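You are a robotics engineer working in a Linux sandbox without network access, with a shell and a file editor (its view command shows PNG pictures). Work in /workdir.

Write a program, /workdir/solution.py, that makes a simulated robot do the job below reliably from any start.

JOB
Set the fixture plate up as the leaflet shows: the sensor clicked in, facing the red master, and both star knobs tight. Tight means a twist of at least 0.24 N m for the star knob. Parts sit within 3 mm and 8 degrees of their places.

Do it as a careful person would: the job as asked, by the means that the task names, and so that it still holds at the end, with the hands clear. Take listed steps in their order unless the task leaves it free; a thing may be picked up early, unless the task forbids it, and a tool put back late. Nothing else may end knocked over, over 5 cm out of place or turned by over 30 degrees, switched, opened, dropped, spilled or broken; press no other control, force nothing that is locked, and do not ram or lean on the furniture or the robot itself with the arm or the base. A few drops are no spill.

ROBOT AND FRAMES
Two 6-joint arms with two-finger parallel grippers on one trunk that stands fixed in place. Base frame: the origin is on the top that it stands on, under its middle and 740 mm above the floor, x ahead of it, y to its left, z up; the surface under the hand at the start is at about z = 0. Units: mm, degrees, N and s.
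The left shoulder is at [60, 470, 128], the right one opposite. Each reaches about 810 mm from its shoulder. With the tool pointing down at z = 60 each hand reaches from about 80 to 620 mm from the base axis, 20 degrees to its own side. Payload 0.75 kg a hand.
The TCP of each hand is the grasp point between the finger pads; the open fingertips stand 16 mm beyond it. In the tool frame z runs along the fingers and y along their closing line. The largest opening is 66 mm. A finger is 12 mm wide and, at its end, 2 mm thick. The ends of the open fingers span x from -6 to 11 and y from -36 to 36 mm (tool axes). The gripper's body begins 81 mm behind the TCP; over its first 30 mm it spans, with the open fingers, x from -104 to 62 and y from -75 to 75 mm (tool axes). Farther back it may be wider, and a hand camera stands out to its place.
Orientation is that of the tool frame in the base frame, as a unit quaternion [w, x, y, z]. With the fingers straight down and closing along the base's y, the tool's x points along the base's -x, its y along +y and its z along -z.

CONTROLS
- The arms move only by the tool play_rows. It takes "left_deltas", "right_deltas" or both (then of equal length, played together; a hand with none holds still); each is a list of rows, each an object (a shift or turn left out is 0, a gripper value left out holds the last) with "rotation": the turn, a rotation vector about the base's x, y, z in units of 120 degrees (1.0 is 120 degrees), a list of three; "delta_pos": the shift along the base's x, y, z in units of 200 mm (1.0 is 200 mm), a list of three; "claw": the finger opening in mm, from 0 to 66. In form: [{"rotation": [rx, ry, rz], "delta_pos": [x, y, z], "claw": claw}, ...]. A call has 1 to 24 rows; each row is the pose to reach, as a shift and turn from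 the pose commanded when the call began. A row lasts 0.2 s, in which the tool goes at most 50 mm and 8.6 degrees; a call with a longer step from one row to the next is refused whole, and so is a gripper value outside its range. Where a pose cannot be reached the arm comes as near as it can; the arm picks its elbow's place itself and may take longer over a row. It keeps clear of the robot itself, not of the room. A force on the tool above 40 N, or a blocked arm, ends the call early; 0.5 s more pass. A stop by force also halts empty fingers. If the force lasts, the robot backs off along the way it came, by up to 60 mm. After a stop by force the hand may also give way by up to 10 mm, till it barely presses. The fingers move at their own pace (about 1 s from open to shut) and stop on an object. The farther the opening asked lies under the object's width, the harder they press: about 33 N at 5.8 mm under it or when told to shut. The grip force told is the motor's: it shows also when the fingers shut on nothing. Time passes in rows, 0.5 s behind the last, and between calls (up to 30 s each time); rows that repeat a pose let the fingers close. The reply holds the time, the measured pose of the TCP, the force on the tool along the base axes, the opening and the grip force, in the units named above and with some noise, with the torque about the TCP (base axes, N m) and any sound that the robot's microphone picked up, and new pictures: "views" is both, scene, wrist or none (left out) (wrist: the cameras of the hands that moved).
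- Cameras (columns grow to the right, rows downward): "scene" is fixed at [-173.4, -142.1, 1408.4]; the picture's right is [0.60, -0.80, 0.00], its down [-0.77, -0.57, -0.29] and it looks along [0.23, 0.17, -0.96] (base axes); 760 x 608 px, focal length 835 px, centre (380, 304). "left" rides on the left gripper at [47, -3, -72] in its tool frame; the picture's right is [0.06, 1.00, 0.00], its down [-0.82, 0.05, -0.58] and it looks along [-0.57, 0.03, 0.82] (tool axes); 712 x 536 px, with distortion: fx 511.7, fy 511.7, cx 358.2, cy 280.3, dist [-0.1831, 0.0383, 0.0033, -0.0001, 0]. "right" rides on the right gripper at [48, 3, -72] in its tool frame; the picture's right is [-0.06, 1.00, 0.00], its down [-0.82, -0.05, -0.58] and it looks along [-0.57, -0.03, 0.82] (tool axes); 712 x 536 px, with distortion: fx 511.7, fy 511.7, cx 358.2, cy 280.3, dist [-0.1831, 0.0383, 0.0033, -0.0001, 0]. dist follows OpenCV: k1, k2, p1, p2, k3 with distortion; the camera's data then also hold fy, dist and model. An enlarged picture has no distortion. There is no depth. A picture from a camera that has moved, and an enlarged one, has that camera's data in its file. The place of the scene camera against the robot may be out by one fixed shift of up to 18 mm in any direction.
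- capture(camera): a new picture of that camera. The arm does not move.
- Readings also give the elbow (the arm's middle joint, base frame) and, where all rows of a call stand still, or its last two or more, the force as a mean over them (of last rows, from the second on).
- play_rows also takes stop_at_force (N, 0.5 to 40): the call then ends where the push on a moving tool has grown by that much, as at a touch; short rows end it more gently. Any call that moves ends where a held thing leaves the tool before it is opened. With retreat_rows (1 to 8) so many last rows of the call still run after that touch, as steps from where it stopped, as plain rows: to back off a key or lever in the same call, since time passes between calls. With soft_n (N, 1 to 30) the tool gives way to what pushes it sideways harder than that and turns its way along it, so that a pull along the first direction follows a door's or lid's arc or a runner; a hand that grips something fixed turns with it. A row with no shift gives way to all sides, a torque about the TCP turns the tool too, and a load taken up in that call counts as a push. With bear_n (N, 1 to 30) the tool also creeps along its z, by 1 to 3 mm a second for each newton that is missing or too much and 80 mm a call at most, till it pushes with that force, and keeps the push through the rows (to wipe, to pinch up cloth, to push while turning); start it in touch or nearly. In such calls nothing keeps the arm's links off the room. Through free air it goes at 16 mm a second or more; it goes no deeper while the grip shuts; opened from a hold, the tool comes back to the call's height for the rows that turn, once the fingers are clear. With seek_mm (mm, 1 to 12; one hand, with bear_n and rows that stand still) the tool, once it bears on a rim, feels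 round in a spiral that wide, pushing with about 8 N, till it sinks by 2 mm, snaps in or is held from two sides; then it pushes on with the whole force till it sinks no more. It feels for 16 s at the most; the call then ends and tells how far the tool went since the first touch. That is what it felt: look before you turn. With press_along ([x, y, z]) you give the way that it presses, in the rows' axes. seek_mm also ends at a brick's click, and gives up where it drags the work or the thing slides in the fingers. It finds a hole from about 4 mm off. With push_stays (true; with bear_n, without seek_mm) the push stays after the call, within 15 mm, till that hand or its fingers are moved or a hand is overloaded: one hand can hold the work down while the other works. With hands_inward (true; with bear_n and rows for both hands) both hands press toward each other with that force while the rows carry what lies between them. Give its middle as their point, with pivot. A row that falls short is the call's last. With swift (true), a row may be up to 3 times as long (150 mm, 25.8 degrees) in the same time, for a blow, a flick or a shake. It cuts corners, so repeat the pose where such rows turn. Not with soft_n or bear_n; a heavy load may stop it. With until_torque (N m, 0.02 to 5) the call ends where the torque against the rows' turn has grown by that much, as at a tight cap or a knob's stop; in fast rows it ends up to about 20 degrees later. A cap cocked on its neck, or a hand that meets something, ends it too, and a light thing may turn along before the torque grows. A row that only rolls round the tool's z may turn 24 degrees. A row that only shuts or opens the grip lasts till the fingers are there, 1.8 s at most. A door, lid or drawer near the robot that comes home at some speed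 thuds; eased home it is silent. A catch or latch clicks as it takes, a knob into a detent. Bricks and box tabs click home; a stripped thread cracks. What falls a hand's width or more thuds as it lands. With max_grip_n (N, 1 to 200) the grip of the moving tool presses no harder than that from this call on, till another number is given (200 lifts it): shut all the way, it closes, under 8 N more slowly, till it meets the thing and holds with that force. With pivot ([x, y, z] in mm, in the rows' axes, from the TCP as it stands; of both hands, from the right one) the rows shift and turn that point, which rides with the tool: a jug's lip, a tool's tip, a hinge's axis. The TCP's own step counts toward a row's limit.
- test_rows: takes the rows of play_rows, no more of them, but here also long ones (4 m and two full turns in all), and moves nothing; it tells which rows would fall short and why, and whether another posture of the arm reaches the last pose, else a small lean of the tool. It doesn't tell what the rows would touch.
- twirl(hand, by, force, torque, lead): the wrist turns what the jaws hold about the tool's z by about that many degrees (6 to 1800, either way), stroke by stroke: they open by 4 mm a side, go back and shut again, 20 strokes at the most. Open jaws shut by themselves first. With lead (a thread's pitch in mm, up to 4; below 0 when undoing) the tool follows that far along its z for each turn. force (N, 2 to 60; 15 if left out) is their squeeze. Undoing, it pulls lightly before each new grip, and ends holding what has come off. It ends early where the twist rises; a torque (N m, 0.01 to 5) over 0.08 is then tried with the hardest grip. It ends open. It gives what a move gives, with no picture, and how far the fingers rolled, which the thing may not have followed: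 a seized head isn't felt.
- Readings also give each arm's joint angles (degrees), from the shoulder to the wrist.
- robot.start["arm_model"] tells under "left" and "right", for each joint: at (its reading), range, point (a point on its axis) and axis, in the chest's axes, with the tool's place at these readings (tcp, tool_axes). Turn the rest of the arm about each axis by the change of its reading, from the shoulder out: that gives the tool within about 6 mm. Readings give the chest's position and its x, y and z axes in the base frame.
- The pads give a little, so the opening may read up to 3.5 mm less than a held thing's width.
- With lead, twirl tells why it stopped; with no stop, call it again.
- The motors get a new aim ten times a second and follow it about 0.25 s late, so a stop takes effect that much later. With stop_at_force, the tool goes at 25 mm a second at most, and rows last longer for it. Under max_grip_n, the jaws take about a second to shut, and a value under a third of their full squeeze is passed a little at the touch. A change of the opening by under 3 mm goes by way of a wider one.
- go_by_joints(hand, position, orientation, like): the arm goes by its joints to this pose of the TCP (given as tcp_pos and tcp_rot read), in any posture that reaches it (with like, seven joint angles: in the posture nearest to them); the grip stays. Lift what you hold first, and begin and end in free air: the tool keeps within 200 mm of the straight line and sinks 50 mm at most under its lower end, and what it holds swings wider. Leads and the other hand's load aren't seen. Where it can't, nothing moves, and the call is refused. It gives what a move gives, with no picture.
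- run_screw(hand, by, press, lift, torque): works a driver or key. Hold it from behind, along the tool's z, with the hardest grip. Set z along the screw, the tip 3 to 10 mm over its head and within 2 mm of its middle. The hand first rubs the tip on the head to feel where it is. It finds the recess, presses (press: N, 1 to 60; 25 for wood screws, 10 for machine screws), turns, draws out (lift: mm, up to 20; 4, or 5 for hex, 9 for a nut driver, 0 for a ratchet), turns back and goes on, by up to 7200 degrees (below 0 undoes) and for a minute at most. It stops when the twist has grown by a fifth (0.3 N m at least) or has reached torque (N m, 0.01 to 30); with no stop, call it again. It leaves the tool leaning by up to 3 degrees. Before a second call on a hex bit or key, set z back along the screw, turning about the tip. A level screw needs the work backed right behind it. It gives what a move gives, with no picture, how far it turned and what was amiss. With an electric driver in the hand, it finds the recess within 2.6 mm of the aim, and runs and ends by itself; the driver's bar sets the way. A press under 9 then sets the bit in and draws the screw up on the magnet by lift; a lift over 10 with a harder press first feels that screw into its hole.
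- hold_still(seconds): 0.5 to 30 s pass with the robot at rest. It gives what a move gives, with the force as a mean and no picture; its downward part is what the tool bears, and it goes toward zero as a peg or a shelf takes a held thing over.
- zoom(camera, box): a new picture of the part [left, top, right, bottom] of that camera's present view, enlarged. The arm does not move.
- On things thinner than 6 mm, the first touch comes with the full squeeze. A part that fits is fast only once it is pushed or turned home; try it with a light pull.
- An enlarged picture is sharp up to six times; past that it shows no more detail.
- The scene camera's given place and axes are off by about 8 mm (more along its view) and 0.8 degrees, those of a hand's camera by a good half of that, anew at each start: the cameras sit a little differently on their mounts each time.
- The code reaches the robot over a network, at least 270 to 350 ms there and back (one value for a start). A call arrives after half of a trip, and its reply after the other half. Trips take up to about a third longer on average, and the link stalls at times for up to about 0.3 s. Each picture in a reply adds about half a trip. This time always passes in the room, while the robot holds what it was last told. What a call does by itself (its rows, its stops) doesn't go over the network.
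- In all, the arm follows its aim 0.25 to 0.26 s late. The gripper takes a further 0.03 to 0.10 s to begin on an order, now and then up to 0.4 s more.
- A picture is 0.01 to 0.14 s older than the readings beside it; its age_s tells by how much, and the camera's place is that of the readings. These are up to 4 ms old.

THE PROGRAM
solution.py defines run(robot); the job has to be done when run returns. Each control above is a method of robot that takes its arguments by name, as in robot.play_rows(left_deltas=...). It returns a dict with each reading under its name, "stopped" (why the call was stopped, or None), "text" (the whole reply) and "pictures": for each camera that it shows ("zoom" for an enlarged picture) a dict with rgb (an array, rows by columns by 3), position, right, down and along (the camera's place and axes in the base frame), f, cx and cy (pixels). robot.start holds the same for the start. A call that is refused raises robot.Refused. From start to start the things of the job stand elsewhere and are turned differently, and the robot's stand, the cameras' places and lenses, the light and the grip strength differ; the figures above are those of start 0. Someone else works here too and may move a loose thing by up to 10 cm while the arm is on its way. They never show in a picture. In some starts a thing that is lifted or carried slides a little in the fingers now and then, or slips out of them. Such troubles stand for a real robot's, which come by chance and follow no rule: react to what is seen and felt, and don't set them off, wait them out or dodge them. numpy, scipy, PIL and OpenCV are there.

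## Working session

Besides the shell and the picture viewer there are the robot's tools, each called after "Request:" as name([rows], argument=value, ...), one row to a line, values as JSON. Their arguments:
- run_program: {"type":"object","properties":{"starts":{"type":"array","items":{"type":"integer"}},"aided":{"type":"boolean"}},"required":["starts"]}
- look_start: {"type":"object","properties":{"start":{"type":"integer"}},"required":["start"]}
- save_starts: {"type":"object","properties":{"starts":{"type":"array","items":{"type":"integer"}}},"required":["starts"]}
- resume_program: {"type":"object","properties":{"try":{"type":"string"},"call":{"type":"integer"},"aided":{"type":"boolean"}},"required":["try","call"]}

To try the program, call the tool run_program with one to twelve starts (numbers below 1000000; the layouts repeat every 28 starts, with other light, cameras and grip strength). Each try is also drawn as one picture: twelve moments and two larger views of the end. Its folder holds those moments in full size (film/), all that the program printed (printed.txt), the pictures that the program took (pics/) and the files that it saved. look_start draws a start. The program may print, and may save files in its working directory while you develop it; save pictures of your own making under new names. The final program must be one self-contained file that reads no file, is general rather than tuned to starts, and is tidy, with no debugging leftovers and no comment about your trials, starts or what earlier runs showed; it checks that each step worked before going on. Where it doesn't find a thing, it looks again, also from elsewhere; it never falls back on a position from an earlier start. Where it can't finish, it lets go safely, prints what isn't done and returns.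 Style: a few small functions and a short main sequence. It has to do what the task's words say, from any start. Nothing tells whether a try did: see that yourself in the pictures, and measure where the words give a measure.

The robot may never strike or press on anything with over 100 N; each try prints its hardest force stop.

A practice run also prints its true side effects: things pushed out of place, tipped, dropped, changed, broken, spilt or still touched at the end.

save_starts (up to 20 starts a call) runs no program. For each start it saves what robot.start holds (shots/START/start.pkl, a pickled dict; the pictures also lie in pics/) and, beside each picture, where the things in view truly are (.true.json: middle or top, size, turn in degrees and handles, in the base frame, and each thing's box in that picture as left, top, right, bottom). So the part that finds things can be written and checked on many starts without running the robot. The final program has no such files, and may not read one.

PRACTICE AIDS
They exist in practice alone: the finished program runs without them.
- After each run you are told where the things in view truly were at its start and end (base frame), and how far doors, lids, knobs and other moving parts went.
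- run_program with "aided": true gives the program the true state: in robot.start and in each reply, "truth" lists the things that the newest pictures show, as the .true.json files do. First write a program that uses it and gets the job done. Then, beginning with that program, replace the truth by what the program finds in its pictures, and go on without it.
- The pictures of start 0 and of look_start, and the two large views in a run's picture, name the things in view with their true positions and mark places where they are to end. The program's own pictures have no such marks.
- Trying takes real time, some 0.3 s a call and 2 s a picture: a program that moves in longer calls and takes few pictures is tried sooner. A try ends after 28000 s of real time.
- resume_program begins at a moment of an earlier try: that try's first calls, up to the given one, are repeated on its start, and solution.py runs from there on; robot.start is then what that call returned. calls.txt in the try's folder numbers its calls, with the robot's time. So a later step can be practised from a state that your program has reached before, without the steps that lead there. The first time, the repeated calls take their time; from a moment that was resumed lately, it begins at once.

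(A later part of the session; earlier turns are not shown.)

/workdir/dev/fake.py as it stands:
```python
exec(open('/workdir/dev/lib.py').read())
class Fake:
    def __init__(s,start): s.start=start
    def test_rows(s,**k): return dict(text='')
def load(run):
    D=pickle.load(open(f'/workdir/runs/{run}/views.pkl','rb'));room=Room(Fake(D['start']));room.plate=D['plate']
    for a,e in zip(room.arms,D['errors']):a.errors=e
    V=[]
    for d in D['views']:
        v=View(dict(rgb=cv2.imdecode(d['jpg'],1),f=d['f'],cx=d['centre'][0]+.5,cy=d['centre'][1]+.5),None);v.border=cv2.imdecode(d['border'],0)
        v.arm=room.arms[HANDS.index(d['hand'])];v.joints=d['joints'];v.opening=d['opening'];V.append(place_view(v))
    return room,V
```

```bash
cd /workdir; ls; ls src dev; wc -l src/*.py; cat dev/build.sh; cat dev/t_state.py; free -m
```

```text
dev
pics
runs
shots
solution.py
src
start0
tmp
dev:
base0.py
base1.py
build.sh
cal1.py
cal2.py
cal3.py
cal4.py
cal5.py
fake.py
kin0.py
lag.py
lg.sh
lib.py
logger.py
meas.py
meas2.py
meas3.py
meas4.py
meas5.py
meas6.py
mkstate.py
mont.py
photo.py
r_out.py
r_survey.py
r_try.py
show.py
smoke.py
stress.py
strip.py
t_ba.py
t_ba2.py
t_ba3.py
t_ba4.py
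t_cal.py
t_cal2.py
t_col.py
t_find.py
t_ident.py
t_leaf.py
t_list.py
t_load.py
t_look.py
t_path.py
t_plan.py
t_play.py
t_show.py
t_state.py
t_why.py
tab.py
trace.py
truth.py
tune.py
vw.py
vz.py
x_drag.py
x_drop.py
x_hyst.py
x_knob.py

src:
a_core.py
b_kin.py
c_shape.py
d_models.py
d_parts.py
e_view.py
f_arm.py
g_room.py
h_calibrate.py
i_survey.py
j_colours.py
k_search.py
m_plan.py
m_zclose.py
n_handle.py
o_main.py
  100 src/a_core.py
   54 src/b_kin.py
  119 src/c_shape.py
   32 src/d_models.py
  131 src/d_parts.py
  133 src/e_view.py
  163 src/f_arm.py
  120 src/g_room.py
  128 src/h_calibrate.py
   46 src/i_survey.py
   38 src/j_colours.py
  256 src/k_search.py
  224 src/m_plan.py
  100 src/m_zclose.py
  243 src/n_handle.py
  111 src/o_main.py
 1998 total
#!/bin/bash
cd /workdir; cat src/*.py "$@" > solution.py; python3 -c "import solution"
exec(open('/workdir/dev/fake.py').read())
def state(run,f):
    D=pickle.load(open(f'/workdir/runs/{run}/views.pkl','rb'));S=pickle.load(open(f,'rb'));room=Room(Fake(D['start']));room.plate=S['plate'];NAME={k.name:k for k in KINDS_BY_CLARITY};seats=[s for st in STEPS for k,s in st]
    for a,e,w,q in zip(room.arms,S['errors'],S['wood'],S['joints']):a.errors=e;a.wood=w;a.joints=q;a.read=chain(a.shoulder,q)[2]
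    room.parts=[Part(NAME[n],T,None if i is None else seats[i]) for n,T,i in S['parts']]
    room.fixed=[(PLATE,room.plate)]+([] if S['leaf'] is None else [(LEAFLET,S['leaf'])])
    return room
               total        used        free      shared  buff/cache   available
Mem:            3984         389        1593          13        2280        3595
Swap:              0           0           0
```

```bash
cd /workdir; cat src/a_core.py src/b_kin.py src/c_shape.py src/d_models.py src/d_parts.py
```

```text
"""Sets up the housing fixture plate as its leaflet shows.

Lengths are in mm and angles in degrees. A pose is a 4 x 4 matrix in the base frame.
"""
import functools
import itertools
from dataclasses import dataclass

import cv2
import numpy as np
from scipy.linalg import block_diag
from scipy.optimize import least_squares
from scipy.spatial import ConvexHull
from scipy.spatial.transform import Rotation

X, Y, Z = np.eye(3)
UP = Z
HANDS = ("left", "right")


class Trouble(Exception):
    """A step did not work; the message says what was seen or felt."""


class Impossible(Exception):
    """The job cannot go on; the message says why."""


# ---------------------------------------------------------------- poses

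def shift(x=0.0, y=0.0, z=0.0):
    x, y, z = np.broadcast_arrays(x, y, z)
    out = np.tile(np.eye(4), x.shape + (1, 1))
    out[..., :3, 3] = np.stack([x, y, z], -1)
    return out


def turn(axis, degrees):
    i, j = {"x": (1, 2), "y": (2, 0), "z": (0, 1)}[axis]
    angle = np.radians(degrees)
    out = np.tile(np.eye(4), np.shape(angle) + (1, 1))
    out[..., i, i] = out[..., j, j] = np.cos(angle)
    out[..., j, i], out[..., i, j] = np.sin(angle), -np.sin(angle)
    return out


def pose(position, rotation_vector=(0, 0, 0)):
    out = shift(*position)
    out[:3, :3] = Rotation.from_rotvec(rotation_vector, degrees=True).as_matrix()
    return out


def turn_onto(direction, goal):
    return pose((0, 0, 0), Rotation.align_vectors([goal], [direction])[0].as_rotvec(degrees=True))


def inverse(frame):
    return np.linalg.inv(frame)


def apply(frame, points):
    return points @ np.swapaxes(frame[..., :3, :3], -1, -2) + (
        frame[..., None, :3, 3] if frame.ndim > 2 else frame[:3, 3])


def norm(vectors):
    return np.linalg.norm(vectors, axis=-1)


def unit(vectors):
    return vectors / (norm(vectors)[..., None] + 1e-12)


def difference(goal, frame):
    """The shift and the turn, in base axes, that take frame to goal."""
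    spin = Rotation.from_matrix(goal[:3, :3] @ frame[:3, :3].T).as_rotvec(degrees=True)
    return goal[:3, 3] - frame[:3, 3], spin


def moved(frame, by=(0, 0, 0), spin=(0, 0, 0)):
    """The frame shifted and turned about its own origin, in base axes."""
    out = pose(frame[:3, 3] + by, spin)
    out[:3, :3] = out[:3, :3] @ frame[:3, :3]
    return out


def raised(frame, height):
    return shift(z=height) @ frame


def heading(frame):
    return np.degrees(np.arctan2(frame[..., 1, 0], frame[..., 0, 0]))


def lean(frame):
    """The angle between the frame's z and the vertical."""
    return np.degrees(np.arccos(np.clip(frame[..., 2, 2], -1, 1)))


TOOL_DOWN = turn("y", 180)


# ---------------------------------------------------------------- kinematics

UPPER_ARM, FOREARM, WRIST_TO_TCP = np.array([59.55, 300.0]), 300.0, 199.8
JOINT_LOW = np.array([-170, -95, 32, -160, 15, -168])
JOINT_HIGH = np.array([170, 65, 165, 160, 120, 168])
JOINT_SIGNS = np.array([-1, 1, 1, -1, 1, -1])  # of the robot's own readings
EASY_ELBOW = 52  # with a straighter elbow, the arm's lag can take its aim out of reach
# Spread of an arm's errors: joint zeros, camera shift, camera turn, foot shift, links, skew of axes, foot tilt.
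ERROR_SPREAD = np.r_[1.5, 1, 1, 3, 3, 3, [4] * 3, [0.45] * 3, [2] * 3, [0.7] * 2, [0.1] * 4, [0.3] * 2]
NO_ERRORS = np.zeros(len(ERROR_SPREAD))


def chain(shoulder, joints, errors=NO_ERRORS):
    """The frames of the elbow, the wrist and the tool at these joint angles."""
    q = np.moveaxis(joints + errors[:6], -1, 0)
    foot, links, skew, tilt = np.split(errors[12:], [3, 5, 9])
    elbow = (shift(*(shoulder + foot)) @ turn("x", tilt[0]) @ turn("y", tilt[1]) @ turn("z", q[0])
             @ turn("x", skew[0]) @ turn("y", q[1]) @ shift(UPPER_ARM[0], 0, UPPER_ARM[1] + links[0]))
    wrist = elbow @ turn("x", skew[1]) @ turn("y", q[2]) @ shift(z=FOREARM + links[1])
    tool = (wrist @ turn("z", q[3]) @ turn("x", skew[2]) @ turn("y", q[4]) @ turn("x", skew[3])
            @ turn("z", q[5]) @ shift(z=WRIST_TO_TCP))
    return elbow, wrist, tool


def solve_joints(shoulder, tool):
    """The joint angles, elbow up, of an arm without errors. Too far a pose gives a straight arm."""
    wrist = tool[..., :3, 3] - WRIST_TO_TCP * tool[..., :3, 2] - shoulder
    out, upper = norm(wrist[..., :2]), norm(UPPER_ARM)
    crank = np.arctan2(*UPPER_ARM)
    bend = np.arccos(np.clip((norm(wrist) ** 2 - upper ** 2 - FOREARM ** 2) / (2 * upper * FOREARM), -1, 1))
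    rise = np.arctan2(out, wrist[..., 2]) - np.arctan2(FOREARM * np.sin(bend), upper + FOREARM * np.cos(bend))
    q1, q2, q3 = np.degrees([np.arctan2(wrist[..., 1], wrist[..., 0]), rise - crank, bend + crank])
    rest = turn("y", -q2 - q3) @ turn("z", -q1) @ tool
    q4, q5, q6 = np.degrees([np.arctan2(rest[..., 1, 2], rest[..., 0, 2]),
                             np.arccos(np.clip(rest[..., 2, 2], -1, 1)),
                             np.arctan2(rest[..., 2, 1], -rest[..., 2, 0])])
    return np.stack([q1, q2, q3, q4, q5, q6], -1)


def joint_room(joints):
    """How many degrees the nearest joint is from its limit."""
    return np.minimum(joints - JOINT_LOW, JOINT_HIGH - joints).min(-1)


def read_pose(reply, hand):
    w, x, y, z = reply[hand + "_tcp_rot"]
    return pose(reply[hand + "_tcp_pos"], Rotation.from_quat([x, y, z, w]).as_rotvec(degrees=True))


def camera_pose(picture):
    axes = Rotation.from_matrix(np.array([picture["right"], picture["down"], picture["along"]]).T)
    return pose(picture["position"], axes.as_rotvec(degrees=True))


# ---------------------------------------------------------------- shapes

def ring(radius, z=0.0, x=0.0, y=0.0, sides=24):
    angle = np.arange(sides) * 2 * np.pi / sides
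    return np.c_[x + radius * np.cos(angle), y + radius * np.sin(angle), np.full(sides, z)]


def oblong(x0, x1, y0, y1, z=0.0, cut=0.0):
    """A rectangle at height z with its corners cut off."""
    corners = [(x0, y0 + cut), (x0 + cut, y0), (x1 - cut, y0), (x1, y0 + cut),
               (x1, y1 - cut), (x1 - cut, y1), (x0 + cut, y1), (x0, y1 - cut)]
    return np.c_[corners[::1 if cut else 2], np.full(8 if cut else 4, z)]


def prism(outline, z0, z1):
    return np.vstack([np.c_[np.array(outline)[:, :2], np.full(len(outline), z)] for z in (z0, z1)])


def box(x0, x1, y0, y1, z0, z1, cut=0.0):
    return prism(oblong(x0, x1, y0, y1, cut=cut), z0, z1)


def turned(*profile, x=0.0, y=0.0, sides=24):
    """The corners of a round body, from pairs of radius and height."""
    return np.vstack([ring(radius, z, x, y, sides) for radius, z in profile])


def edge_samples(start, end, normal_a, normal_b, step):
    """Rows of point, direction and the normals of the two faces that meet there."""
    count = max(1, round(norm(end - start) / step))
    points = start + (np.arange(count)[:, None] + 0.5) / count * (end - start)
    return np.hstack([points, np.tile(np.r_[unit(end - start), normal_a, normal_b], (count, 1))])


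class Solid:
    """A convex body, given by its corners."""

    def __init__(self, corners):
        self.hull = ConvexHull(corners)
        self.corners = corners[self.hull.vertices]
        self.planes = np.unique(self.hull.equations.round(5) + 0.0, axis=0)
        self.middle = (corners.min(0) + corners.max(0)) / 2
        self.radius = norm(corners - self.middle).max()
        self.frame = np.vstack([self.corners, self.edges(max(3.0, self.radius / 12))[:, :3]])

    def edges(self, step):
        hull, normals = self.hull, self.hull.equations[:, :3]
        return np.vstack([
            edge_samples(*hull.points[np.delete(hull.simplices[a], k)], normals[a], normals[b], step)
            for a, others in enumerate(hull.neighbors) for k, b in enumerate(others)
            if a < b and normals[a] @ normals[b] < 0.9999])

    def distance(self, points):
        """A lower bound of each point's distance from the body; below zero inside it."""
        return (points @ self.planes[:, :3].T + self.planes[:, 3]).max(-1)

    def hides(self, points, eye):
        """Which points have this body between them and the eye."""
        height = points @ self.planes[:, :3].T + self.planes[:, 3] + 0.05
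        rate = self.planes[:, :3] @ eye + self.planes[:, 3] + 0.05 - height
        at = -height / np.where(np.abs(rate) < 1e-9, 1e-9, rate)
        return np.where(rate < 0, at, 0).max(-1) < np.where(rate >= 0, at, 1).min(-1)


class Shape:
    """Convex solids that touch one another, and outlines (holes, labels) drawn on their faces."""

    def __init__(self, solids, marks=(), step=1.5):
        self.solids, self.marks = solids, marks
        self.corners = np.vstack([solid.corners for solid in solids])
        self.middle = (self.corners.min(0) + self.corners.max(0)) / 2
        self.radius = norm(self.corners - self.middle).max()
        rows = []
        for solid in solids:
            samples = solid.edges(step)
            for other in solids:
                if other is not solid:
                    samples = samples[other.distance(samples[:, :3]) > 0.02]
            rows.append(samples)
        for outline in marks:
            normal = unit(np.cross(outline[1] - outline[0], outline[2] - outline[1]))
            rows += [edge_samples(a, b, normal, -normal, step) for a, b in zip(outline, np.roll(outline, -1, 0))]
        self.samples = np.vstack(rows)
        self.is_mark = (self.samples[:, 6:9] * self.samples[:, 9:]).sum(1) < -0.999

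    def seen_edges(self, eye):
        """The samples on outlines and sharp creases that show from eye, given in the shape's frame."""
        points, normal_a, normal_b = self.samples[:, :3], self.samples[:, 6:9], self.samples[:, 9:]
        sight = unit(eye - points)
        a, b = (sight * normal_a).sum(1), (sight * normal_b).sum(1)
        crease = (np.minimum(a, b) > 0) & ((normal_a * normal_b).sum(1) < 0.8)
        samples = self.samples[np.where(self.is_mark, a > 0.15, (a * b < 0) | crease)]
        return samples[~self.hides(samples[:, :3], eye)]

    def hides(self, points, eye):
        hidden, rays = np.zeros(len(points), bool), unit(points - eye)
        for solid in self.solids:
            near = norm(np.cross(rays, solid.middle - eye)) < solid.radius
            if near.any():
                hidden[near] |= solid.hides(points[near], eye)
        return hidden


def gap(shape, poses, other, at, cap=25.0):
    """The room, up to cap, between a shape at each of these poses and another shape."""
    there = inverse(at) @ poses
    room = np.full(len(poses), cap)
    if norm(apply(there, shape.middle[None]) - other.middle).min() > shape.radius + other.radius + cap:
        return room
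    back = inverse(there)
    for mine, theirs in itertools.product(shape.solids, other.solids):
        near = np.maximum(theirs.distance(apply(there, mine.middle[None]))[:, 0] - mine.radius,
                          mine.distance(apply(back, theirs.middle[None]))[:, 0] - theirs.radius) < room
        if near.any():
            room[near] = np.min([room[near], theirs.distance(apply(there[near], mine.frame)).min(1),
                                 mine.distance(apply(back[near], theirs.frame)).min(1)], 0)
    return room


# ---------------------------------------------------------------- the robot and the plate

PAD_MIDDLE = 2.5  # along the tool's x


@functools.lru_cache(maxsize=None)
def fingers(opening):
    one = np.vstack([oblong(-2, 8.5, 0, 1.5, 16), oblong(-21, 27, 4.5, 25, -38), oblong(-27, 27, 4.5, 25, -48),
                     oblong(-21, 21, 5, 25, -75)]) + [0, opening / 2, 0]
    return Shape([Solid(one), Solid(one * [1, -1, 1])], step=10)


GRIPPER_BODY = Shape([Solid(box(-33, 33, -77, 77, -103, -70)), Solid(box(33, 63, -14, 14, -98, -70)),
                      Solid(box(-106, -33, -26, 26, -142, -84)), Solid(box(-33, 33, -42, 42, -235, -103))], step=50)
ARM_FOOT = Shape([Solid(box(-102, 102, -102, 102, 0, 5, 59)), Solid(turned((66, 5), (66, 170), sides=12)),
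                  Solid(box(-215, -66, -65, 65, 0, 80))], step=50)
TRUNK = Shape([Solid(turned((52, 0), (52, 66), sides=12)), Solid(turned((30, 66), (30, 800), sides=12))], step=50)
# Where things may stand, as long as the table has not been looked over.
UNSEEN = Shape([Solid(box(-100, 900, -900, 900, 0, 95)),
                Solid(np.vstack([oblong(400, 900, -500, 500), oblong(600, 900, -500, 500, 290)]))], step=500)

PLATE_TOP, DOWEL_HEIGHT, STUD_HEIGHT = 32.0, 11.0, 52.0
BUSHINGS = np.array([(x, y, 0.0) for x in (-24, 0, 24) for y in (42, -42)] + [(0, 102, 0), (0, -102, 0)])
DOWELS = [(a * x, b * y) for x, y in ((26.5, 62), (47, 41.5)) for a in (1, -1) for b in (1, -1)] + [(62, 19), (62, -19)]
PLATE = Shape(
    [Solid(box(-64, 78, -120, 120, -17, 0, 4)), Solid(box(-70, 82, -138, 138, -PLATE_TOP, -17, 8))]
    + [Solid(turned((4, 0), (4, STUD_HEIGHT - 1.2), (2.8, STUD_HEIGHT), y=y, sides=12)) for y in (72, -72)]
    + [Solid(turned((3, 0), (3, DOWEL_HEIGHT - 1.4), (1.6, DOWEL_HEIGHT), x=x, y=y, sides=8)) for x, y in DOWELS],
    [ring(6.1, 0, x, y) for x, y, _ in BUSHINGS], step=5)
PLATE_FACE = Shape(PLATE.solids[:1], step=50)


# ---------------------------------------------------------------- the parts

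@dataclass(eq=False)
class Kind:
    """A kind of part. Its frame is the one that it has on the plate, with the origin on its seat."""
    name: str
    shape: Shape
    colours: str  # its main colour, then others that show on it
    undersides: list  # directions that can point down when it rests on the table
    grips: list = ()  # where the fingers can take it: middle, closing direction, width, cost
    entry: float = 12  # how far over its seat it begins to go in
    turns: int = 1  # how many turns about its z leave it looking the same
    flip: np.ndarray = None  # a turn end for end that leaves it looking the same
    twin: np.ndarray = None  # a turn that leaves it looking nearly the same
    plain: list = ()  # points of its main colour, where its twin has another

    def symmetries(self):
        turns = turn("z", np.arange(self.turns) * 360 / self.turns)
        return turns if self.flip is None else np.vstack([turns, self.flip @ turns])

    def rests(self):
        """Its poses on the table with its middle over the origin, upright first."""
        normals, out = ConvexHull(self.shape.corners).equations[:, :3], []
        for side in self.undersides:
            face = normals[(normals @ side).argmax()]
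            frame = turn_onto(side if self.turns == ROUND else face, -UP)
            middle = apply(frame, self.shape.middle)
            out.append(shift(-middle[0], -middle[1], -apply(frame, self.shape.corners)[:, 2].min()) @ frame)
        return np.array(out)

    def rest_like(self, where):
        """The exact pose on the table that comes close to this one, or None."""
        if self.turns == ROUND and 10 < lean(where) < 170:
            where = where @ turn("z", np.degrees(np.arctan2(-where[2, 1], -where[2, 0])))
        for same, rest in itertools.product(where @ self.symmetries, self.rests):
            middle, height = apply(same, self.shape.middle), apply(rest, self.shape.middle)[2]
            if same[2, :3] @ rest[2, :3] > np.cos(np.radians(6)) and abs(middle[2] - height) < 3.5:
                return shift(*middle[:2]) @ turn("z", heading(same @ inverse(rest))) @ rest
        return None

    def settled(self, where):
        rest = self.rest_like(where)
        return where if rest is None else rest


ROUND = 24


def stem(end, base, chamfer):
    """A peg of 8 mm from height base to its chamfered end."""
    return turned((4, base), (4, end + chamfer * np.sign(base - end)), (2.75, end))


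def locator(name, colour, web):
    solids = [box(-12, 1, -12, 22, 0, 21), box(1, 22, -12, 1, 0, 21),
              np.vstack([oblong(-12, 1, -12, 9.5, 21), oblong(-12, -1.5, -12, 9.5, 24)]),
              np.vstack([oblong(-1.5, 9.5, -12, 1, 21), oblong(-1.5, 9.5, -12, -1.5, 24)])]
    grips = [((5, -5.5, 11), X, 34, 0), ((-5.5, 5, 11), Y, 34, 0), ((-4, -4, 12), Z, 24, 1)]
    if web:
        solids.append(np.vstack([prism([(1, 1), (side, 1), (1, side)], 0, top) for side, top in ((13, 17), (11, 20))]))
    along_leg = 20 if web else 13
    grips += [((-5.5, along_leg, 12), X, 13, along_leg / 3), ((along_leg, -5.5, 12), Y, 13, along_leg / 3)]
    holes = [ring(3.2, z, x, y)[::way] for x, y in ((15, -5.5), (-5.5, 15)) for z, way in ((21, 1), (0, -1))]
    return Kind(name, Shape([Solid(corners) for corners in solids], holes), colour, [-Z, Z, -X, -Y, X + Y], grips,
                entry=11, twin=pose((0, 0, 24), 180 * unit(X + Y)))


PIN = Kind("rest pin", Shape([Solid(turned((8, 0), (8, 11), (7.3, 12))), Solid(stem(-12, 0, 1.3))]),
           "brass", [-Z, Z, X], [((0, 0, 6), Y, 16, 0), ((0, 0, 9), Y, 16, 1), ((0, 0, -6), Y, 8, 1)], turns=ROUND)
POST = Kind("heel post",
            Shape([Solid(turned((8.3, 0), (9, 1.2), (9, 30.8), (8.3, 32))), Solid(stem(-11, 0, 2)),
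                   Solid(stem(43, 32, 2))]),
            "light dark", [-Z, X], [((0, 0, 18), Y, 18, 0), ((0, 0, 26), Y, 18, 1)],
            turns=ROUND, flip=shift(z=32) @ turn("y", 180))
ORANGE = locator("orange corner locator", "orange", web=True)
BLUE = locator("blue corner locator", "blue", web=False)
HOLDER = Kind("sensor holder",
              Shape([Solid(box(-12, 12, -25, 25, 0, 16, 2)), Solid(box(8.5, 11.5, -14, 14, 16, 27.3))],
                    [ring(3.3, z, 0, y)[::way] for y in (19, -19) for z, way in ((16, 1), (0, -1))]
                    + [oblong(-6.9, 6.9, -12.4, 12.4, 16)]),
              "dark light", [-Z, X, -X, Y, -Y, Z - X / 2], [((0, 0, 9), X, 24, 0), ((0, 0, 9), Y, 50, 0.5)],
              entry=11, twin=turn("z", 180))
SENSOR = Kind("sensor",
              Shape([Solid(box(-6.5, 6.5, -12, 12, 0, 33.2, 1)), Solid(turned((4, 33.2), (4, 40.6), (3.4, 41.2))),
                     Solid(box(-2, 2, -10, -6, 33.2, 34.4))],
                    [np.array([(-6.5, 8, 13), (-6.5, -8, 13), (-6.5, -8, 25), (-6.5, 8, 25)])]),
              "green light dark red orange", [-Z, X, -X, Y, -Y],
              [((0, 0, 26), Y, 24, 0), ((0, 0, 18), Y, 24, 0), ((0, 0, 28), X, 13, 1), ((3, 0, 27), Y, 24, 1),
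               ((-3, 0, 27), Y, 24, 1)],
              twin=turn("z", 180), plain=[(0, 8, 33.6), (6.7, 3, 19), (6.7, -3, 19)])
MASTER = Kind("master",
              Shape([Solid(prism([(-40, 40), (-40, -51), (-36, -55), (36, -55), (40, -51), (40, 51), (36, 55),
                                  (-25, 55)], 0, 19.6)),
                     Solid(turned((8, 19.6), (8, 32))), Solid(turned((14, 32), (14, 50), (12, 52)))],
                    [oblong(-34, -22.5, -23, 23, 19.6)], step=3),
              "red orange dark light", [-Z],
              [((0, 0, 42), turn("z", angle)[:3, 0], 28, 0) for angle in range(0, 180, 15)], twin=turn("z", 180))
STRAP = Kind("clamp strap",
             Shape([Solid(prism([(-40, -9), (-38, -11), (16, -11), (36, -6), (36, 6), (16, 11), (-38, 11), (-40, 9)],
                                0, 11.9))],
                   [ring(4.6, z, x)[::way] for x in (0, -30) for z, way in ((11.9, 1), (0, -1))]),
             "dark light", [-Z, Y],
             [((-4, 0, 6), Y, 22, 0), ((-18, 0, 6), Y, 22, 3), ((8, 0, 6), Y, 22, 3), ((-12, 0, 6), Z, 12, 1)],
             entry=20)
LOBE = prism([*ring(3.5, x=12.5, sides=12)[[-2, -1, 0, 1, 2], :2], (10.75, 6.2), (6, 3), (6, -3), (10.75, -6.2)],
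             12.3, 24)
KNOB = Kind("star knob",
            Shape([Solid(turned((8.5, 0), (8.5, 12.3))), Solid(turned((12.8, 12.3), (12.8, 24)))]
                  + [Solid(apply(turn("z", angle), LOBE)) for angle in range(0, 360, 60)], [ring(7, 25.3)]),
            "dark red light", [-Z, Z, Y], [((0, 0, 19), Y, 28, 0), ((0, 0, 6), Y, 17, 2), ((0, 0, 18), X, 32, 12)],
            entry=8, turns=6)
RACK = Kind("pin rack", Shape([Solid(box(-100, 100, -22, 22, 0, 17, 2))], step=4), "light dark", [-Z], turns=2)
KINDS_BY_CLARITY = [RACK, MASTER, ORANGE, BLUE, SENSOR, PIN, STRAP, HOLDER, KNOB, POST]
LEAFLET = Shape([Solid(np.vstack([oblong(-6, 193, -212, 212), oblong(147, 193, -212, 212, 265)]))], step=10)

# The leaflet's steps: what goes where on the plate.
STEPS = [
    [(PIN, shift(x, y)) for x, y in ((24, 42), (-24, 42), (0, -42))],
    [(ORANGE, shift(-41.5, 56.5) @ turn("z", 270))]
    + [(BLUE, shift(41.5 * x, 56.5 * y) @ turn("z", yaw)) for x, y, yaw in ((-1, -1, 0), (1, -1, 90), (1, 1, 180))],
    [(HOLDER, shift(62))],
    [(SENSOR, shift(62, 0, 5))],
    [(POST, shift(0, y)) for y in (102, -102)],
    [(MASTER, shift(z=12))],
    [(STRAP, shift(0, 72 * side, 32) @ turn("z", -90 * side)) for side in (1, -1)],
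    [(KNOB, shift(0, y, 44)) for y in (72, -72)],
]
```

```bash
cd /workdir; cat src/e_view.py src/f_arm.py src/g_room.py
```

```text
# ---------------------------------------------------------------- pictures

def pick(image, pixels):
    x, y = np.moveaxis(np.clip(pixels, 0, np.array(image.shape[1::-1]) - 1).round().astype(int), -1, 0)
    return image[y, x]


class View:
    """A picture without distortion, and the pose that its camera had."""

    maps = {}

    def __init__(self, picture, where):
        self.pose, self.f = where, picture["f"]
        self.centre = np.array([picture["cx"], picture["cy"]]) - 0.5
        self.rgb = np.ascontiguousarray(picture["rgb"], np.uint8)
        self.blind = np.zeros(self.rgb.shape[:2], np.uint8)
        if "dist" in picture:
            self.straighten(picture["dist"])
        self.blind[:3] = self.blind[-3:] = self.blind[:, :3] = self.blind[:, -3:] = 1
        self.border = self.blind

    def straighten(self, distortion, margin=(44, 32)):
        key = (self.f, *self.centre, *distortion)
        if key not in self.maps:
            old, new = (np.array([[self.f, 0, x], [0, self.f, y], [0, 0, 1]])
                        for x, y in (self.centre, self.centre + margin))
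            size = tuple(np.array(self.blind.shape[::-1]) + 2 * np.array(margin))
            self.maps[key] = cv2.initUndistortRectifyMap(old, np.array(distortion), None, new, size, cv2.CV_32FC1)
        self.rgb = cv2.remap(self.rgb, *self.maps[key], cv2.INTER_CUBIC, borderMode=cv2.BORDER_REPLICATE)
        self.blind = cv2.remap(self.blind, *self.maps[key], cv2.INTER_NEAREST, borderValue=1)
        self.centre = self.centre + margin

    def colours(self):
        return colour_map(self)

    def project(self, points):
        local = (points - self.pose[:3, 3]) @ self.pose[:3, :3]
        return self.centre + self.f * local[..., :2] / np.maximum(local[..., 2:], 1.0)

    def rays(self, pixels):
        flat = (np.asarray(pixels, float) - self.centre) / self.f
        return np.concatenate([flat, np.ones_like(flat[..., :1])], -1) @ self.pose[:3, :3].T

    def at_height(self, pixels, z):
        rays = self.rays(pixels)
        return self.pose[:3, 3] + rays * ((z - self.pose[2, 3]) / np.minimum(rays[..., 2], -0.02))[..., None]

    def shows(self, pixels):
        return pick(self.blind, pixels) == 0

    def outline(self, shape, where):
        """The shape's silhouette as a mask."""
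        mask = np.zeros_like(self.blind)
        for solid in shape.solids:
            points = apply(where, solid.frame)
            points = points[(points - self.pose[:3, 3]) @ self.pose[:3, 2] > 10]
            if len(points) > 2:
                pixels = self.project(points).clip(-20000, 20000).round().astype(np.int32)
                cv2.fillConvexPoly(mask, cv2.convexHull(pixels), 1)
        return mask

    def nearest_edges(self, pixels, normals, reach):
        """How far along its normal each pixel has a clear edge, and whether it has one."""
        steps = np.arange(-np.ceil(reach) - 2, np.ceil(reach) + 3)
        along = normals[:, None, ::-1] * [1, -1]
        lines = pixels[:, None] + normals[:, None] * steps[:, None]
        profile = np.mean([cv2.remap(self.rgb, (lines + side * along).astype(np.float32), None, cv2.INTER_LINEAR,
                                     borderMode=cv2.BORDER_REPLICATE) for side in (-1.2, 0, 1.2)], 0)
        slope = norm(profile[:, 2:] - profile[:, :-2])
        before, here, after = slope[:, :-2], slope[:, 1:-1], slope[:, 2:]
        strength = here / (norm(profile[:, 2:-2]) * 0.03 + 5)
        offsets = steps[2:-2] + 0.5 * (after - before) / np.maximum(2 * here - before - after, 1e-6)
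        peak = (here >= before) & (here > after) & (strength > 1) & (np.abs(offsets) < reach)
        merit = np.where(peak, np.sqrt(strength) * np.exp(-1.5 * np.minimum(np.abs(offsets / reach), 2) ** 2), 0)
        best = np.arange(len(pixels)), merit.argmax(1)
        return np.where(peak[best], offsets[best], 0), peak[best]


def match_edges(shape, where, view, reach, blockers, slip):
    """For the shape's edge samples in view: the way to the picture's edge in pixels, whether there is one, and
    how that way shrinks with a shift (mm) and a turn (degrees) of the shape and with a slip of the picture."""
    eye = view.pose[:3, 3]
    samples = shape.seen_edges(apply(inverse(where), eye))
    points, directions = apply(where, samples[:, :3]), samples[:, 3:6] @ where[:3, :3].T
    pixels = view.project(points)
    along = view.project(points + 0.1 * directions) - pixels
    depth = (points - eye) @ view.pose[:3, 2]
    keep = view.shows(pixels) & (norm(along) * depth > 0.03 * view.f)
    for other, at in blockers:
        keep &= ~other.hides(apply(inverse(at), points), apply(inverse(at), eye))
    if not keep.any():
        return np.zeros(0), np.zeros(0, bool), np.zeros((0, 6)), np.zeros((0, 2))
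    points, pixels, normals = points[keep], pixels[keep], unit(along[keep, ::-1] * [1, -1])
    offsets, found = view.nearest_edges(pixels + slip, normals, reach)
    rate = np.c_[view.f * normals, -(normals * (pixels - view.centre)).sum(1)] @ view.pose[:3, :3].T
    rate /= depth[keep, None]
    return offsets, found, np.c_[rate, np.radians(np.cross(points - apply(where, shape.middle), rate))], normals


@dataclass
class Fit:
    pose: np.ndarray
    score: float
    samples: int


def fit_edges(shape, start, views, spread, reaches=(8, 5, 3, 2, 1.5, 1.5), axes=np.eye(3), blockers=(), slack=0.0):
    """The pose at which the shape's edges lie best on those of the pictures.

    spread tells how far it may lie from start: three shifts and three turns along the given axes.
    slack tells by how many pixels each picture may be out.
    The score is the share of the shape's edges that the pictures bear out."""
    both = np.kron(np.eye(2), axes)
    slack = np.repeat(np.broadcast_to(slack, len(views)), 2) + 1e-3
    prior = block_diag(both @ np.diag(1 / np.square(spread, dtype=float)) @ both.T, np.diag(slack ** -2))
    centred, change = start @ shift(*shape.middle), np.zeros(len(prior))
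    for reach in reaches:
        where = moved(centred, change[:3], change[3:6]) @ shift(*-shape.middle)
        offsets, found, rates, normals = zip(*(match_edges(shape, where, view, reach, blockers, slip)
                                               for view, slip in zip(views, change[6:].reshape(-1, 2))))
        offsets, found = np.concatenate(offsets), np.concatenate(found)
        rates, step = np.c_[np.vstack(rates), block_diag(*normals)], np.zeros(len(prior))
        for _ in range(4):
            weights = found / (1 + ((offsets - rates @ step) / (0.25 * reach)) ** 2) / (0.7 * reach) ** 2
            step = np.linalg.solve(rates.T @ (rates * weights[:, None]) + prior,
                                   rates.T @ (weights * offsets) - prior @ change)
        change = change + step
    score = (found * np.exp(-0.5 * (offsets - rates @ step) ** 2 / 0.7 ** 2)).sum() / (len(found) + 10)
    return Fit(moved(centred, change[:3], change[3:6]) @ shift(*-shape.middle), score, len(found))


# ---------------------------------------------------------------- arms

OPEN = 66


@dataclass(eq=False)
class Part:
    kind: Kind
    pose: np.ndarray = None  # None while it is carried, or while its place is not known
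    seat: np.ndarray = None  # its place on the plate, once it is in it
    fast: bool = False  # whether it has clicked in, or is screwed tight
    lost_at: np.ndarray = None  # where it was last known to be, if it has gone missing

    @property
    def middle(self):
        return apply(self.pose, self.kind.shape.middle)

    def lose(self):
        self.lost_at, self.pose, self.seat = self.pose, None, None


@dataclass
class Load:
    """A part in a hand: its pose in the tool's frame, and the fingers' opening when they took it."""
    part: Part
    in_hand: np.ndarray
    width: float


class Arm:
    """One arm. It reads its poses with errors; the poses that go in and out of here are true ones."""

    def __init__(self, robot, hand):
        start = robot.start
        self.robot, self.hand = robot, hand
        self.shoulder = np.add(start["chest position"], start["arm_model"][hand]["point"][1])
        self.mount = inverse(read_pose(start, hand)) @ camera_pose(start["pictures"][hand])
        self.errors = NO_ERRORS
        self.load = self.wood = self.open_view = None
        self.note(start)

    def note(self, reply):
        self.read, self.width = read_pose(reply, self.hand), reply[self.hand + "_width"]
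        self.joints = solve_joints(self.shoulder, self.read)

    def call(self, control, **arguments):
        """Runs one of the robot's controls, and checks that the hand still has what it carries."""
        before, load = self.tool, self.load
        try:
            reply = getattr(self.robot, control)(**arguments)
        except self.robot.Refused as refusal:
            raise Trouble(f"{control} was refused: {refusal}") from None
        self.note(reply)
        if load and load.part.kind is SENSOR and "snap" in reply["text"]:
            load.part.fast = True
        if load and self.width < load.width - 4.5:
            load.part.lost_at, self.load = before @ load.in_hand, None
            raise Trouble(f"the {load.part.kind.name} has left the {self.hand} hand")
        return reply

    @property
    def tool(self):
        return chain(self.shoulder, self.joints, self.errors)[2]

    def camera(self, joints, errors):
        return chain(self.shoulder, joints, errors)[2] @ moved(self.mount, errors[6:9], errors[9:12])

    def joints_for(self, tool):
        aim = tool
        for _ in range(5):
            joints = solve_joints(self.shoulder, aim)
            aim = aim @ inverse(chain(self.shoulder, joints, self.errors)[2]) @ tool
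        return joints

    def rough_joints(self, tool):
        return solve_joints(self.shoulder + self.errors[12:15], tool) - self.errors[:6]

    def readings_at(self, tools):
        return chain(self.shoulder, self.joints_for(np.array(tools)))[2]

    def rows(self, readings, claw):
        """One row for each reading. They count from where the hand is, so its lag is made up for."""
        rows = [{"delta_pos": (by / 200).tolist(), "rotation": (spin / 120).tolist()}
                for by, spin in (difference(aim, self.read) for aim in readings)]
        if claw is not None:
            rows[0]["claw"] = float(claw)
        return {self.hand + "_deltas": rows}

    def may_go_to(self, tool, opening):
        """Whether the robot, which keeps clear of its own body, lets the hand have this pose."""
        return "no clear posture" not in self.robot.test_rows(**self.rows(self.readings_at([tool]), opening))["text"]

    def play_readings(self, readings, claw=None, **options):
        reply = self.call("play_rows", **self.rows(readings, claw), **options)
        if reply["stopped"] and not options.keys() & {"bear_n", "until_torque"}:
            raise Trouble(f"the {self.hand} arm was stopped: {reply['stopped']}")
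        return reply

    def play(self, tools, claw=None, **options):
        return self.play_readings(self.readings_at(tools), claw, **options)

    def stay(self, rows, claw=None, **options):
        return self.play_readings([self.read] * rows, claw, **options)

    def roll(self, by, axis, step=20.0, **options):
        """Turns the wrist about an axis, as read. The same axis there and back keeps the tool from wandering."""
        angles = np.linspace(0, by, int(abs(by) / step) + 2)[1:]
        return self.play_readings([moved(self.read, spin=angle * axis) for angle in angles], **options)

    def line(self, goal, step=40.0):
        by, spin = difference(goal, self.tool)
        count = int(max(norm(by) / step, norm(spin) / 7)) + 1
        return [moved(self.tool, by * share, spin * share) for share in np.arange(1, count + 1) / count]

    def joint_path(self, stops):
        legs = [np.linspace(a, b, int((np.abs(b - a) / [1.5, 1.5, 2, 4, 3, 4]).max()) + 2)[1:]
                for a, b in zip(stops, stops[1:])]
        return chain(self.shoulder, np.vstack([stops[0], *legs]), self.errors)[2]

    def follow(self, path, claw=None):
        """Goes along a path of closely spaced poses. Tells whether it got to the end."""
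        path = self.readings_at(path)
        while len(path):
            rows, last = [], self.read
            while len(path) and len(rows) < 24:
                steps = [difference(there, last) for there in path[:12]]
                lengths = [max(norm(by) / 47, norm(spin) / 8.2) for by, spin in steps]
                count = [length > 1 for length in lengths + [2]].index(True)
                last = path[count - 1] if count else moved(last, *np.array(steps[0]) / lengths[0])
                rows.append(last)
                path = path[count:]
            self.play_readings(rows, claw)
            if np.greater(norm(np.array(difference(last, self.read))), (45, 15)).any():
                return False
        return True

    def bend_elbow(self):
        """Gets a stretched arm back into a posture from which rows can move it."""
        joints = self.joints + np.array([0, -0.6, 1, 0, 0, 0]) * (EASY_ELBOW - self.joints[2])
        joints = np.clip(joints, JOINT_LOW + 10, JOINT_HIGH - 10)
        reading = chain(self.shoulder, joints)[2]
        self.call("go_by_joints", hand=self.hand, position=reading[:3, 3].tolist(),
                  orientation=np.roll(Rotation.from_matrix(reading[:3, :3]).as_quat(), 1).tolist(),
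                  like=np.insert(joints * JOINT_SIGNS, 2, 0).tolist())

    def look(self):
        """A picture from the hand's camera with the arm at rest."""
        picture = self.stay(1, views="wrist")["pictures"][self.hand]
        joints = solve_joints(self.shoulder, camera_pose(picture) @ inverse(self.mount))
        view = View(picture, self.camera(joints, self.errors))
        view.arm, view.joints, view.opening = self, joints, self.width
        return place_view(view)


def place_view(view):
    """Gives a view its camera's pose by the arm's errors, and masks the fingers in it."""
    arm = view.arm
    view.pose = arm.camera(view.joints, arm.errors)
    tool = chain(arm.shoulder, view.joints, arm.errors)[2]
    view.blind = view.border | cv2.dilate(view.outline(fingers(round(view.opening)), tool), np.ones((9, 9)))
    return view


# ---------------------------------------------------------------- getting about

class Room:
    """What stands on the table, and the ways that the arms can take between those things."""

    def __init__(self, robot):
        self.arms = [Arm(robot, hand) for hand in HANDS]
        self.robot_parts = [(TRUNK, np.eye(4))] + [(ARM_FOOT, shift(*arm.shoulder[:2])) for arm in self.arms]
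        self.fixed = [(UNSEEN, np.eye(4))]
        self.plate = None
        self.parts = [Part(kind) for step in STEPS for kind, _ in step] + [Part(RACK)]
        self.working = None
        self.failures = []  # poses of a tool at which something went wrong
        self.random = np.random.default_rng(0)

    def obstacles(self, without=()):
        return self.robot_parts + self.fixed + [(part.kind.shape, part.pose) for part in self.parts
                                                if part not in without and part.pose is not None]

    def near(self, where, without=()):
        """What stands round a pose, and may hide a part of what is there."""
        return [(shape, at) for shape, at in self.obstacles(without)
                if norm(apply(at, shape.middle) - where[:3, 3]) < shape.radius + 100]

    def missing(self):
        carried = [arm.load.part for arm in self.arms if arm.load]
        return [part for part in self.parts if part.pose is None and part not in carried]

    def space(self, shape, poses, without=(), cap=25.0):
        """The room, up to cap, that a shape has at each of these poses; the table does not count."""
        return np.min([gap(shape, poses, *other, cap) for other in self.obstacles(without)], 0)

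    def hand_space(self, tools, opening, without=(), cap=20.0):
        """The room for the hand at each of these poses. Its body needs more than its fingers."""
        body = np.minimum(self.space(GRIPPER_BODY, tools, without, cap + 5),
                          apply(tools, GRIPPER_BODY.corners)[..., 2].min(1))
        return np.minimum(body - 5, self.space(fingers(round(opening)), tools, without, cap))

    def is_free(self, arm, path, opening):
        """Whether a path keeps well clear of everything; at its ends it may be as close as they are."""
        room = np.minimum(self.hand_space(path, opening), path[:, 2, 3] - 20)
        if arm.load:
            shape, poses = arm.load.part.kind.shape, path @ arm.load.in_hand
            room = np.min([room, self.space(shape, poses), apply(poses, shape.corners)[..., 2].min(1)], 0)
        gone = np.cumsum(np.r_[0, norm(np.diff(path[:, :3, 3], axis=0))])
        needed = np.minimum(room[0] + 0.15 * gone, room[-1] + 0.15 * (gone[-1] - gone)) - 3
        return (room > np.minimum(needed, 16)).all()

    def paths(self, arm, goal):
        """Ways to the goal by the joints: the direct one, then ever higher and wider ones."""
        start, end = arm.joints, arm.joints_for(goal)
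        yield arm.joint_path([start, end])
        for attempt in range(200):
            stops = [arm.joints_for(raised(tool, (25, 50, 90, 140)[attempt % 4])) for tool in (arm.tool, goal)]
            shares = self.random.uniform(-0.2, 1.2, 6) if attempt > 8 and attempt % 3 else 0.5  # of each joint's way
            stops.insert(1, stops[0] + shares * (stops[1] - stops[0]))
            stray = self.random.normal(size=(3, 6)) * [0.4, 0.3, 0.3, 0.1, 0.3, 0.6] * min(attempt // 4 * 8, 80)
            stops = np.clip(stops + stray * [[0.4], [1], [0.4]], JOINT_LOW, JOINT_HIGH)
            straight = np.maximum(min(EASY_ELBOW, start[2], end[2]) - stops[:, 2:3], 0)
            stops += straight * [0, -0.5, 1, 0, 0, 0]
            yield arm.joint_path([start, *stops, end])

    def make_way(self, arm):
        if self.working not in (None, arm):
            self.park(self.working)

    def travel(self, arm, goal, claw=None):
        """Takes the hand through free air to the goal; the other arm makes way first."""
        self.make_way(arm)
        for first in range(3):
            if arm.joints[2] < JOINT_LOW[2] - 4:
                arm.bend_elbow()
            paths = itertools.islice(self.paths(arm, goal), 8 * first, None)
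            path = next((path for path in paths if self.is_free(arm, path, max(arm.width, claw or 0))), None)
            if path is None:
                break
            self.working = arm
            if arm.follow(path[1:], claw):
                return
        self.failures.append(goal)
        raise Trouble(f"the {arm.hand} arm finds no way to {goal[:3, 3].round()}")

    def park(self, arm):
        side = np.sign(arm.shoulder[1])
        self.working = arm
        self.travel(arm, shift(arm.shoulder[0] + 290, arm.shoulder[1] + 30 * side, 230) @ TOOL_DOWN)
        self.working = None

    def viewpoints(self, arm, targets, distances, count=600, steepest=40):
        """Random free poses from which the arm's camera sees one of the targets above its fingers."""
        draw = self.random.uniform
        axes = (turn("z", draw(-180, 180, count)) @ turn("y", 47 - draw(0, steepest, count))
                @ turn("x", draw(-20, 20, count)) @ TOOL_DOWN)
        back = arm.mount[:3, 3] + np.outer(draw(*distances, count), unit(arm.mount[:3, :3] @ [0, -0.22, 1]))
        tools = shift(*self.random.choice(targets, count).T) @ axes @ shift(*-back.T)
        joints = arm.joints_for(tools)
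        before_trunk = joints[:, 0] * np.sign(arm.shoulder[1]) > -95
        tools = tools[(joint_room(joints) > 4) & (joints[:, 2] > EASY_ELBOW) & before_trunk]
        return tools[self.hand_space(tools, OPEN) > 15] if len(tools) else tools

    def look_from(self, arm, tool):
        """A picture from this pose, or from as near to it as the arm gets."""
        try:
            self.travel(arm, tool, OPEN)
        except Trouble as trouble:
            print(f"Looking round: {trouble}.")
        arm.open_view = arm.look()
        return arm.open_view


def travel_order(arm, tools):
    """The poses in an order that keeps the joints' way short."""
    joints, here, left = arm.joints_for(np.array(tools)), arm.joints, list(range(len(tools)))
    while left:
        nearest = min(left, key=lambda i: np.abs(joints[i] - here).max())
        left.remove(nearest)
        here = joints[nearest]
        yield tools[nearest]
```

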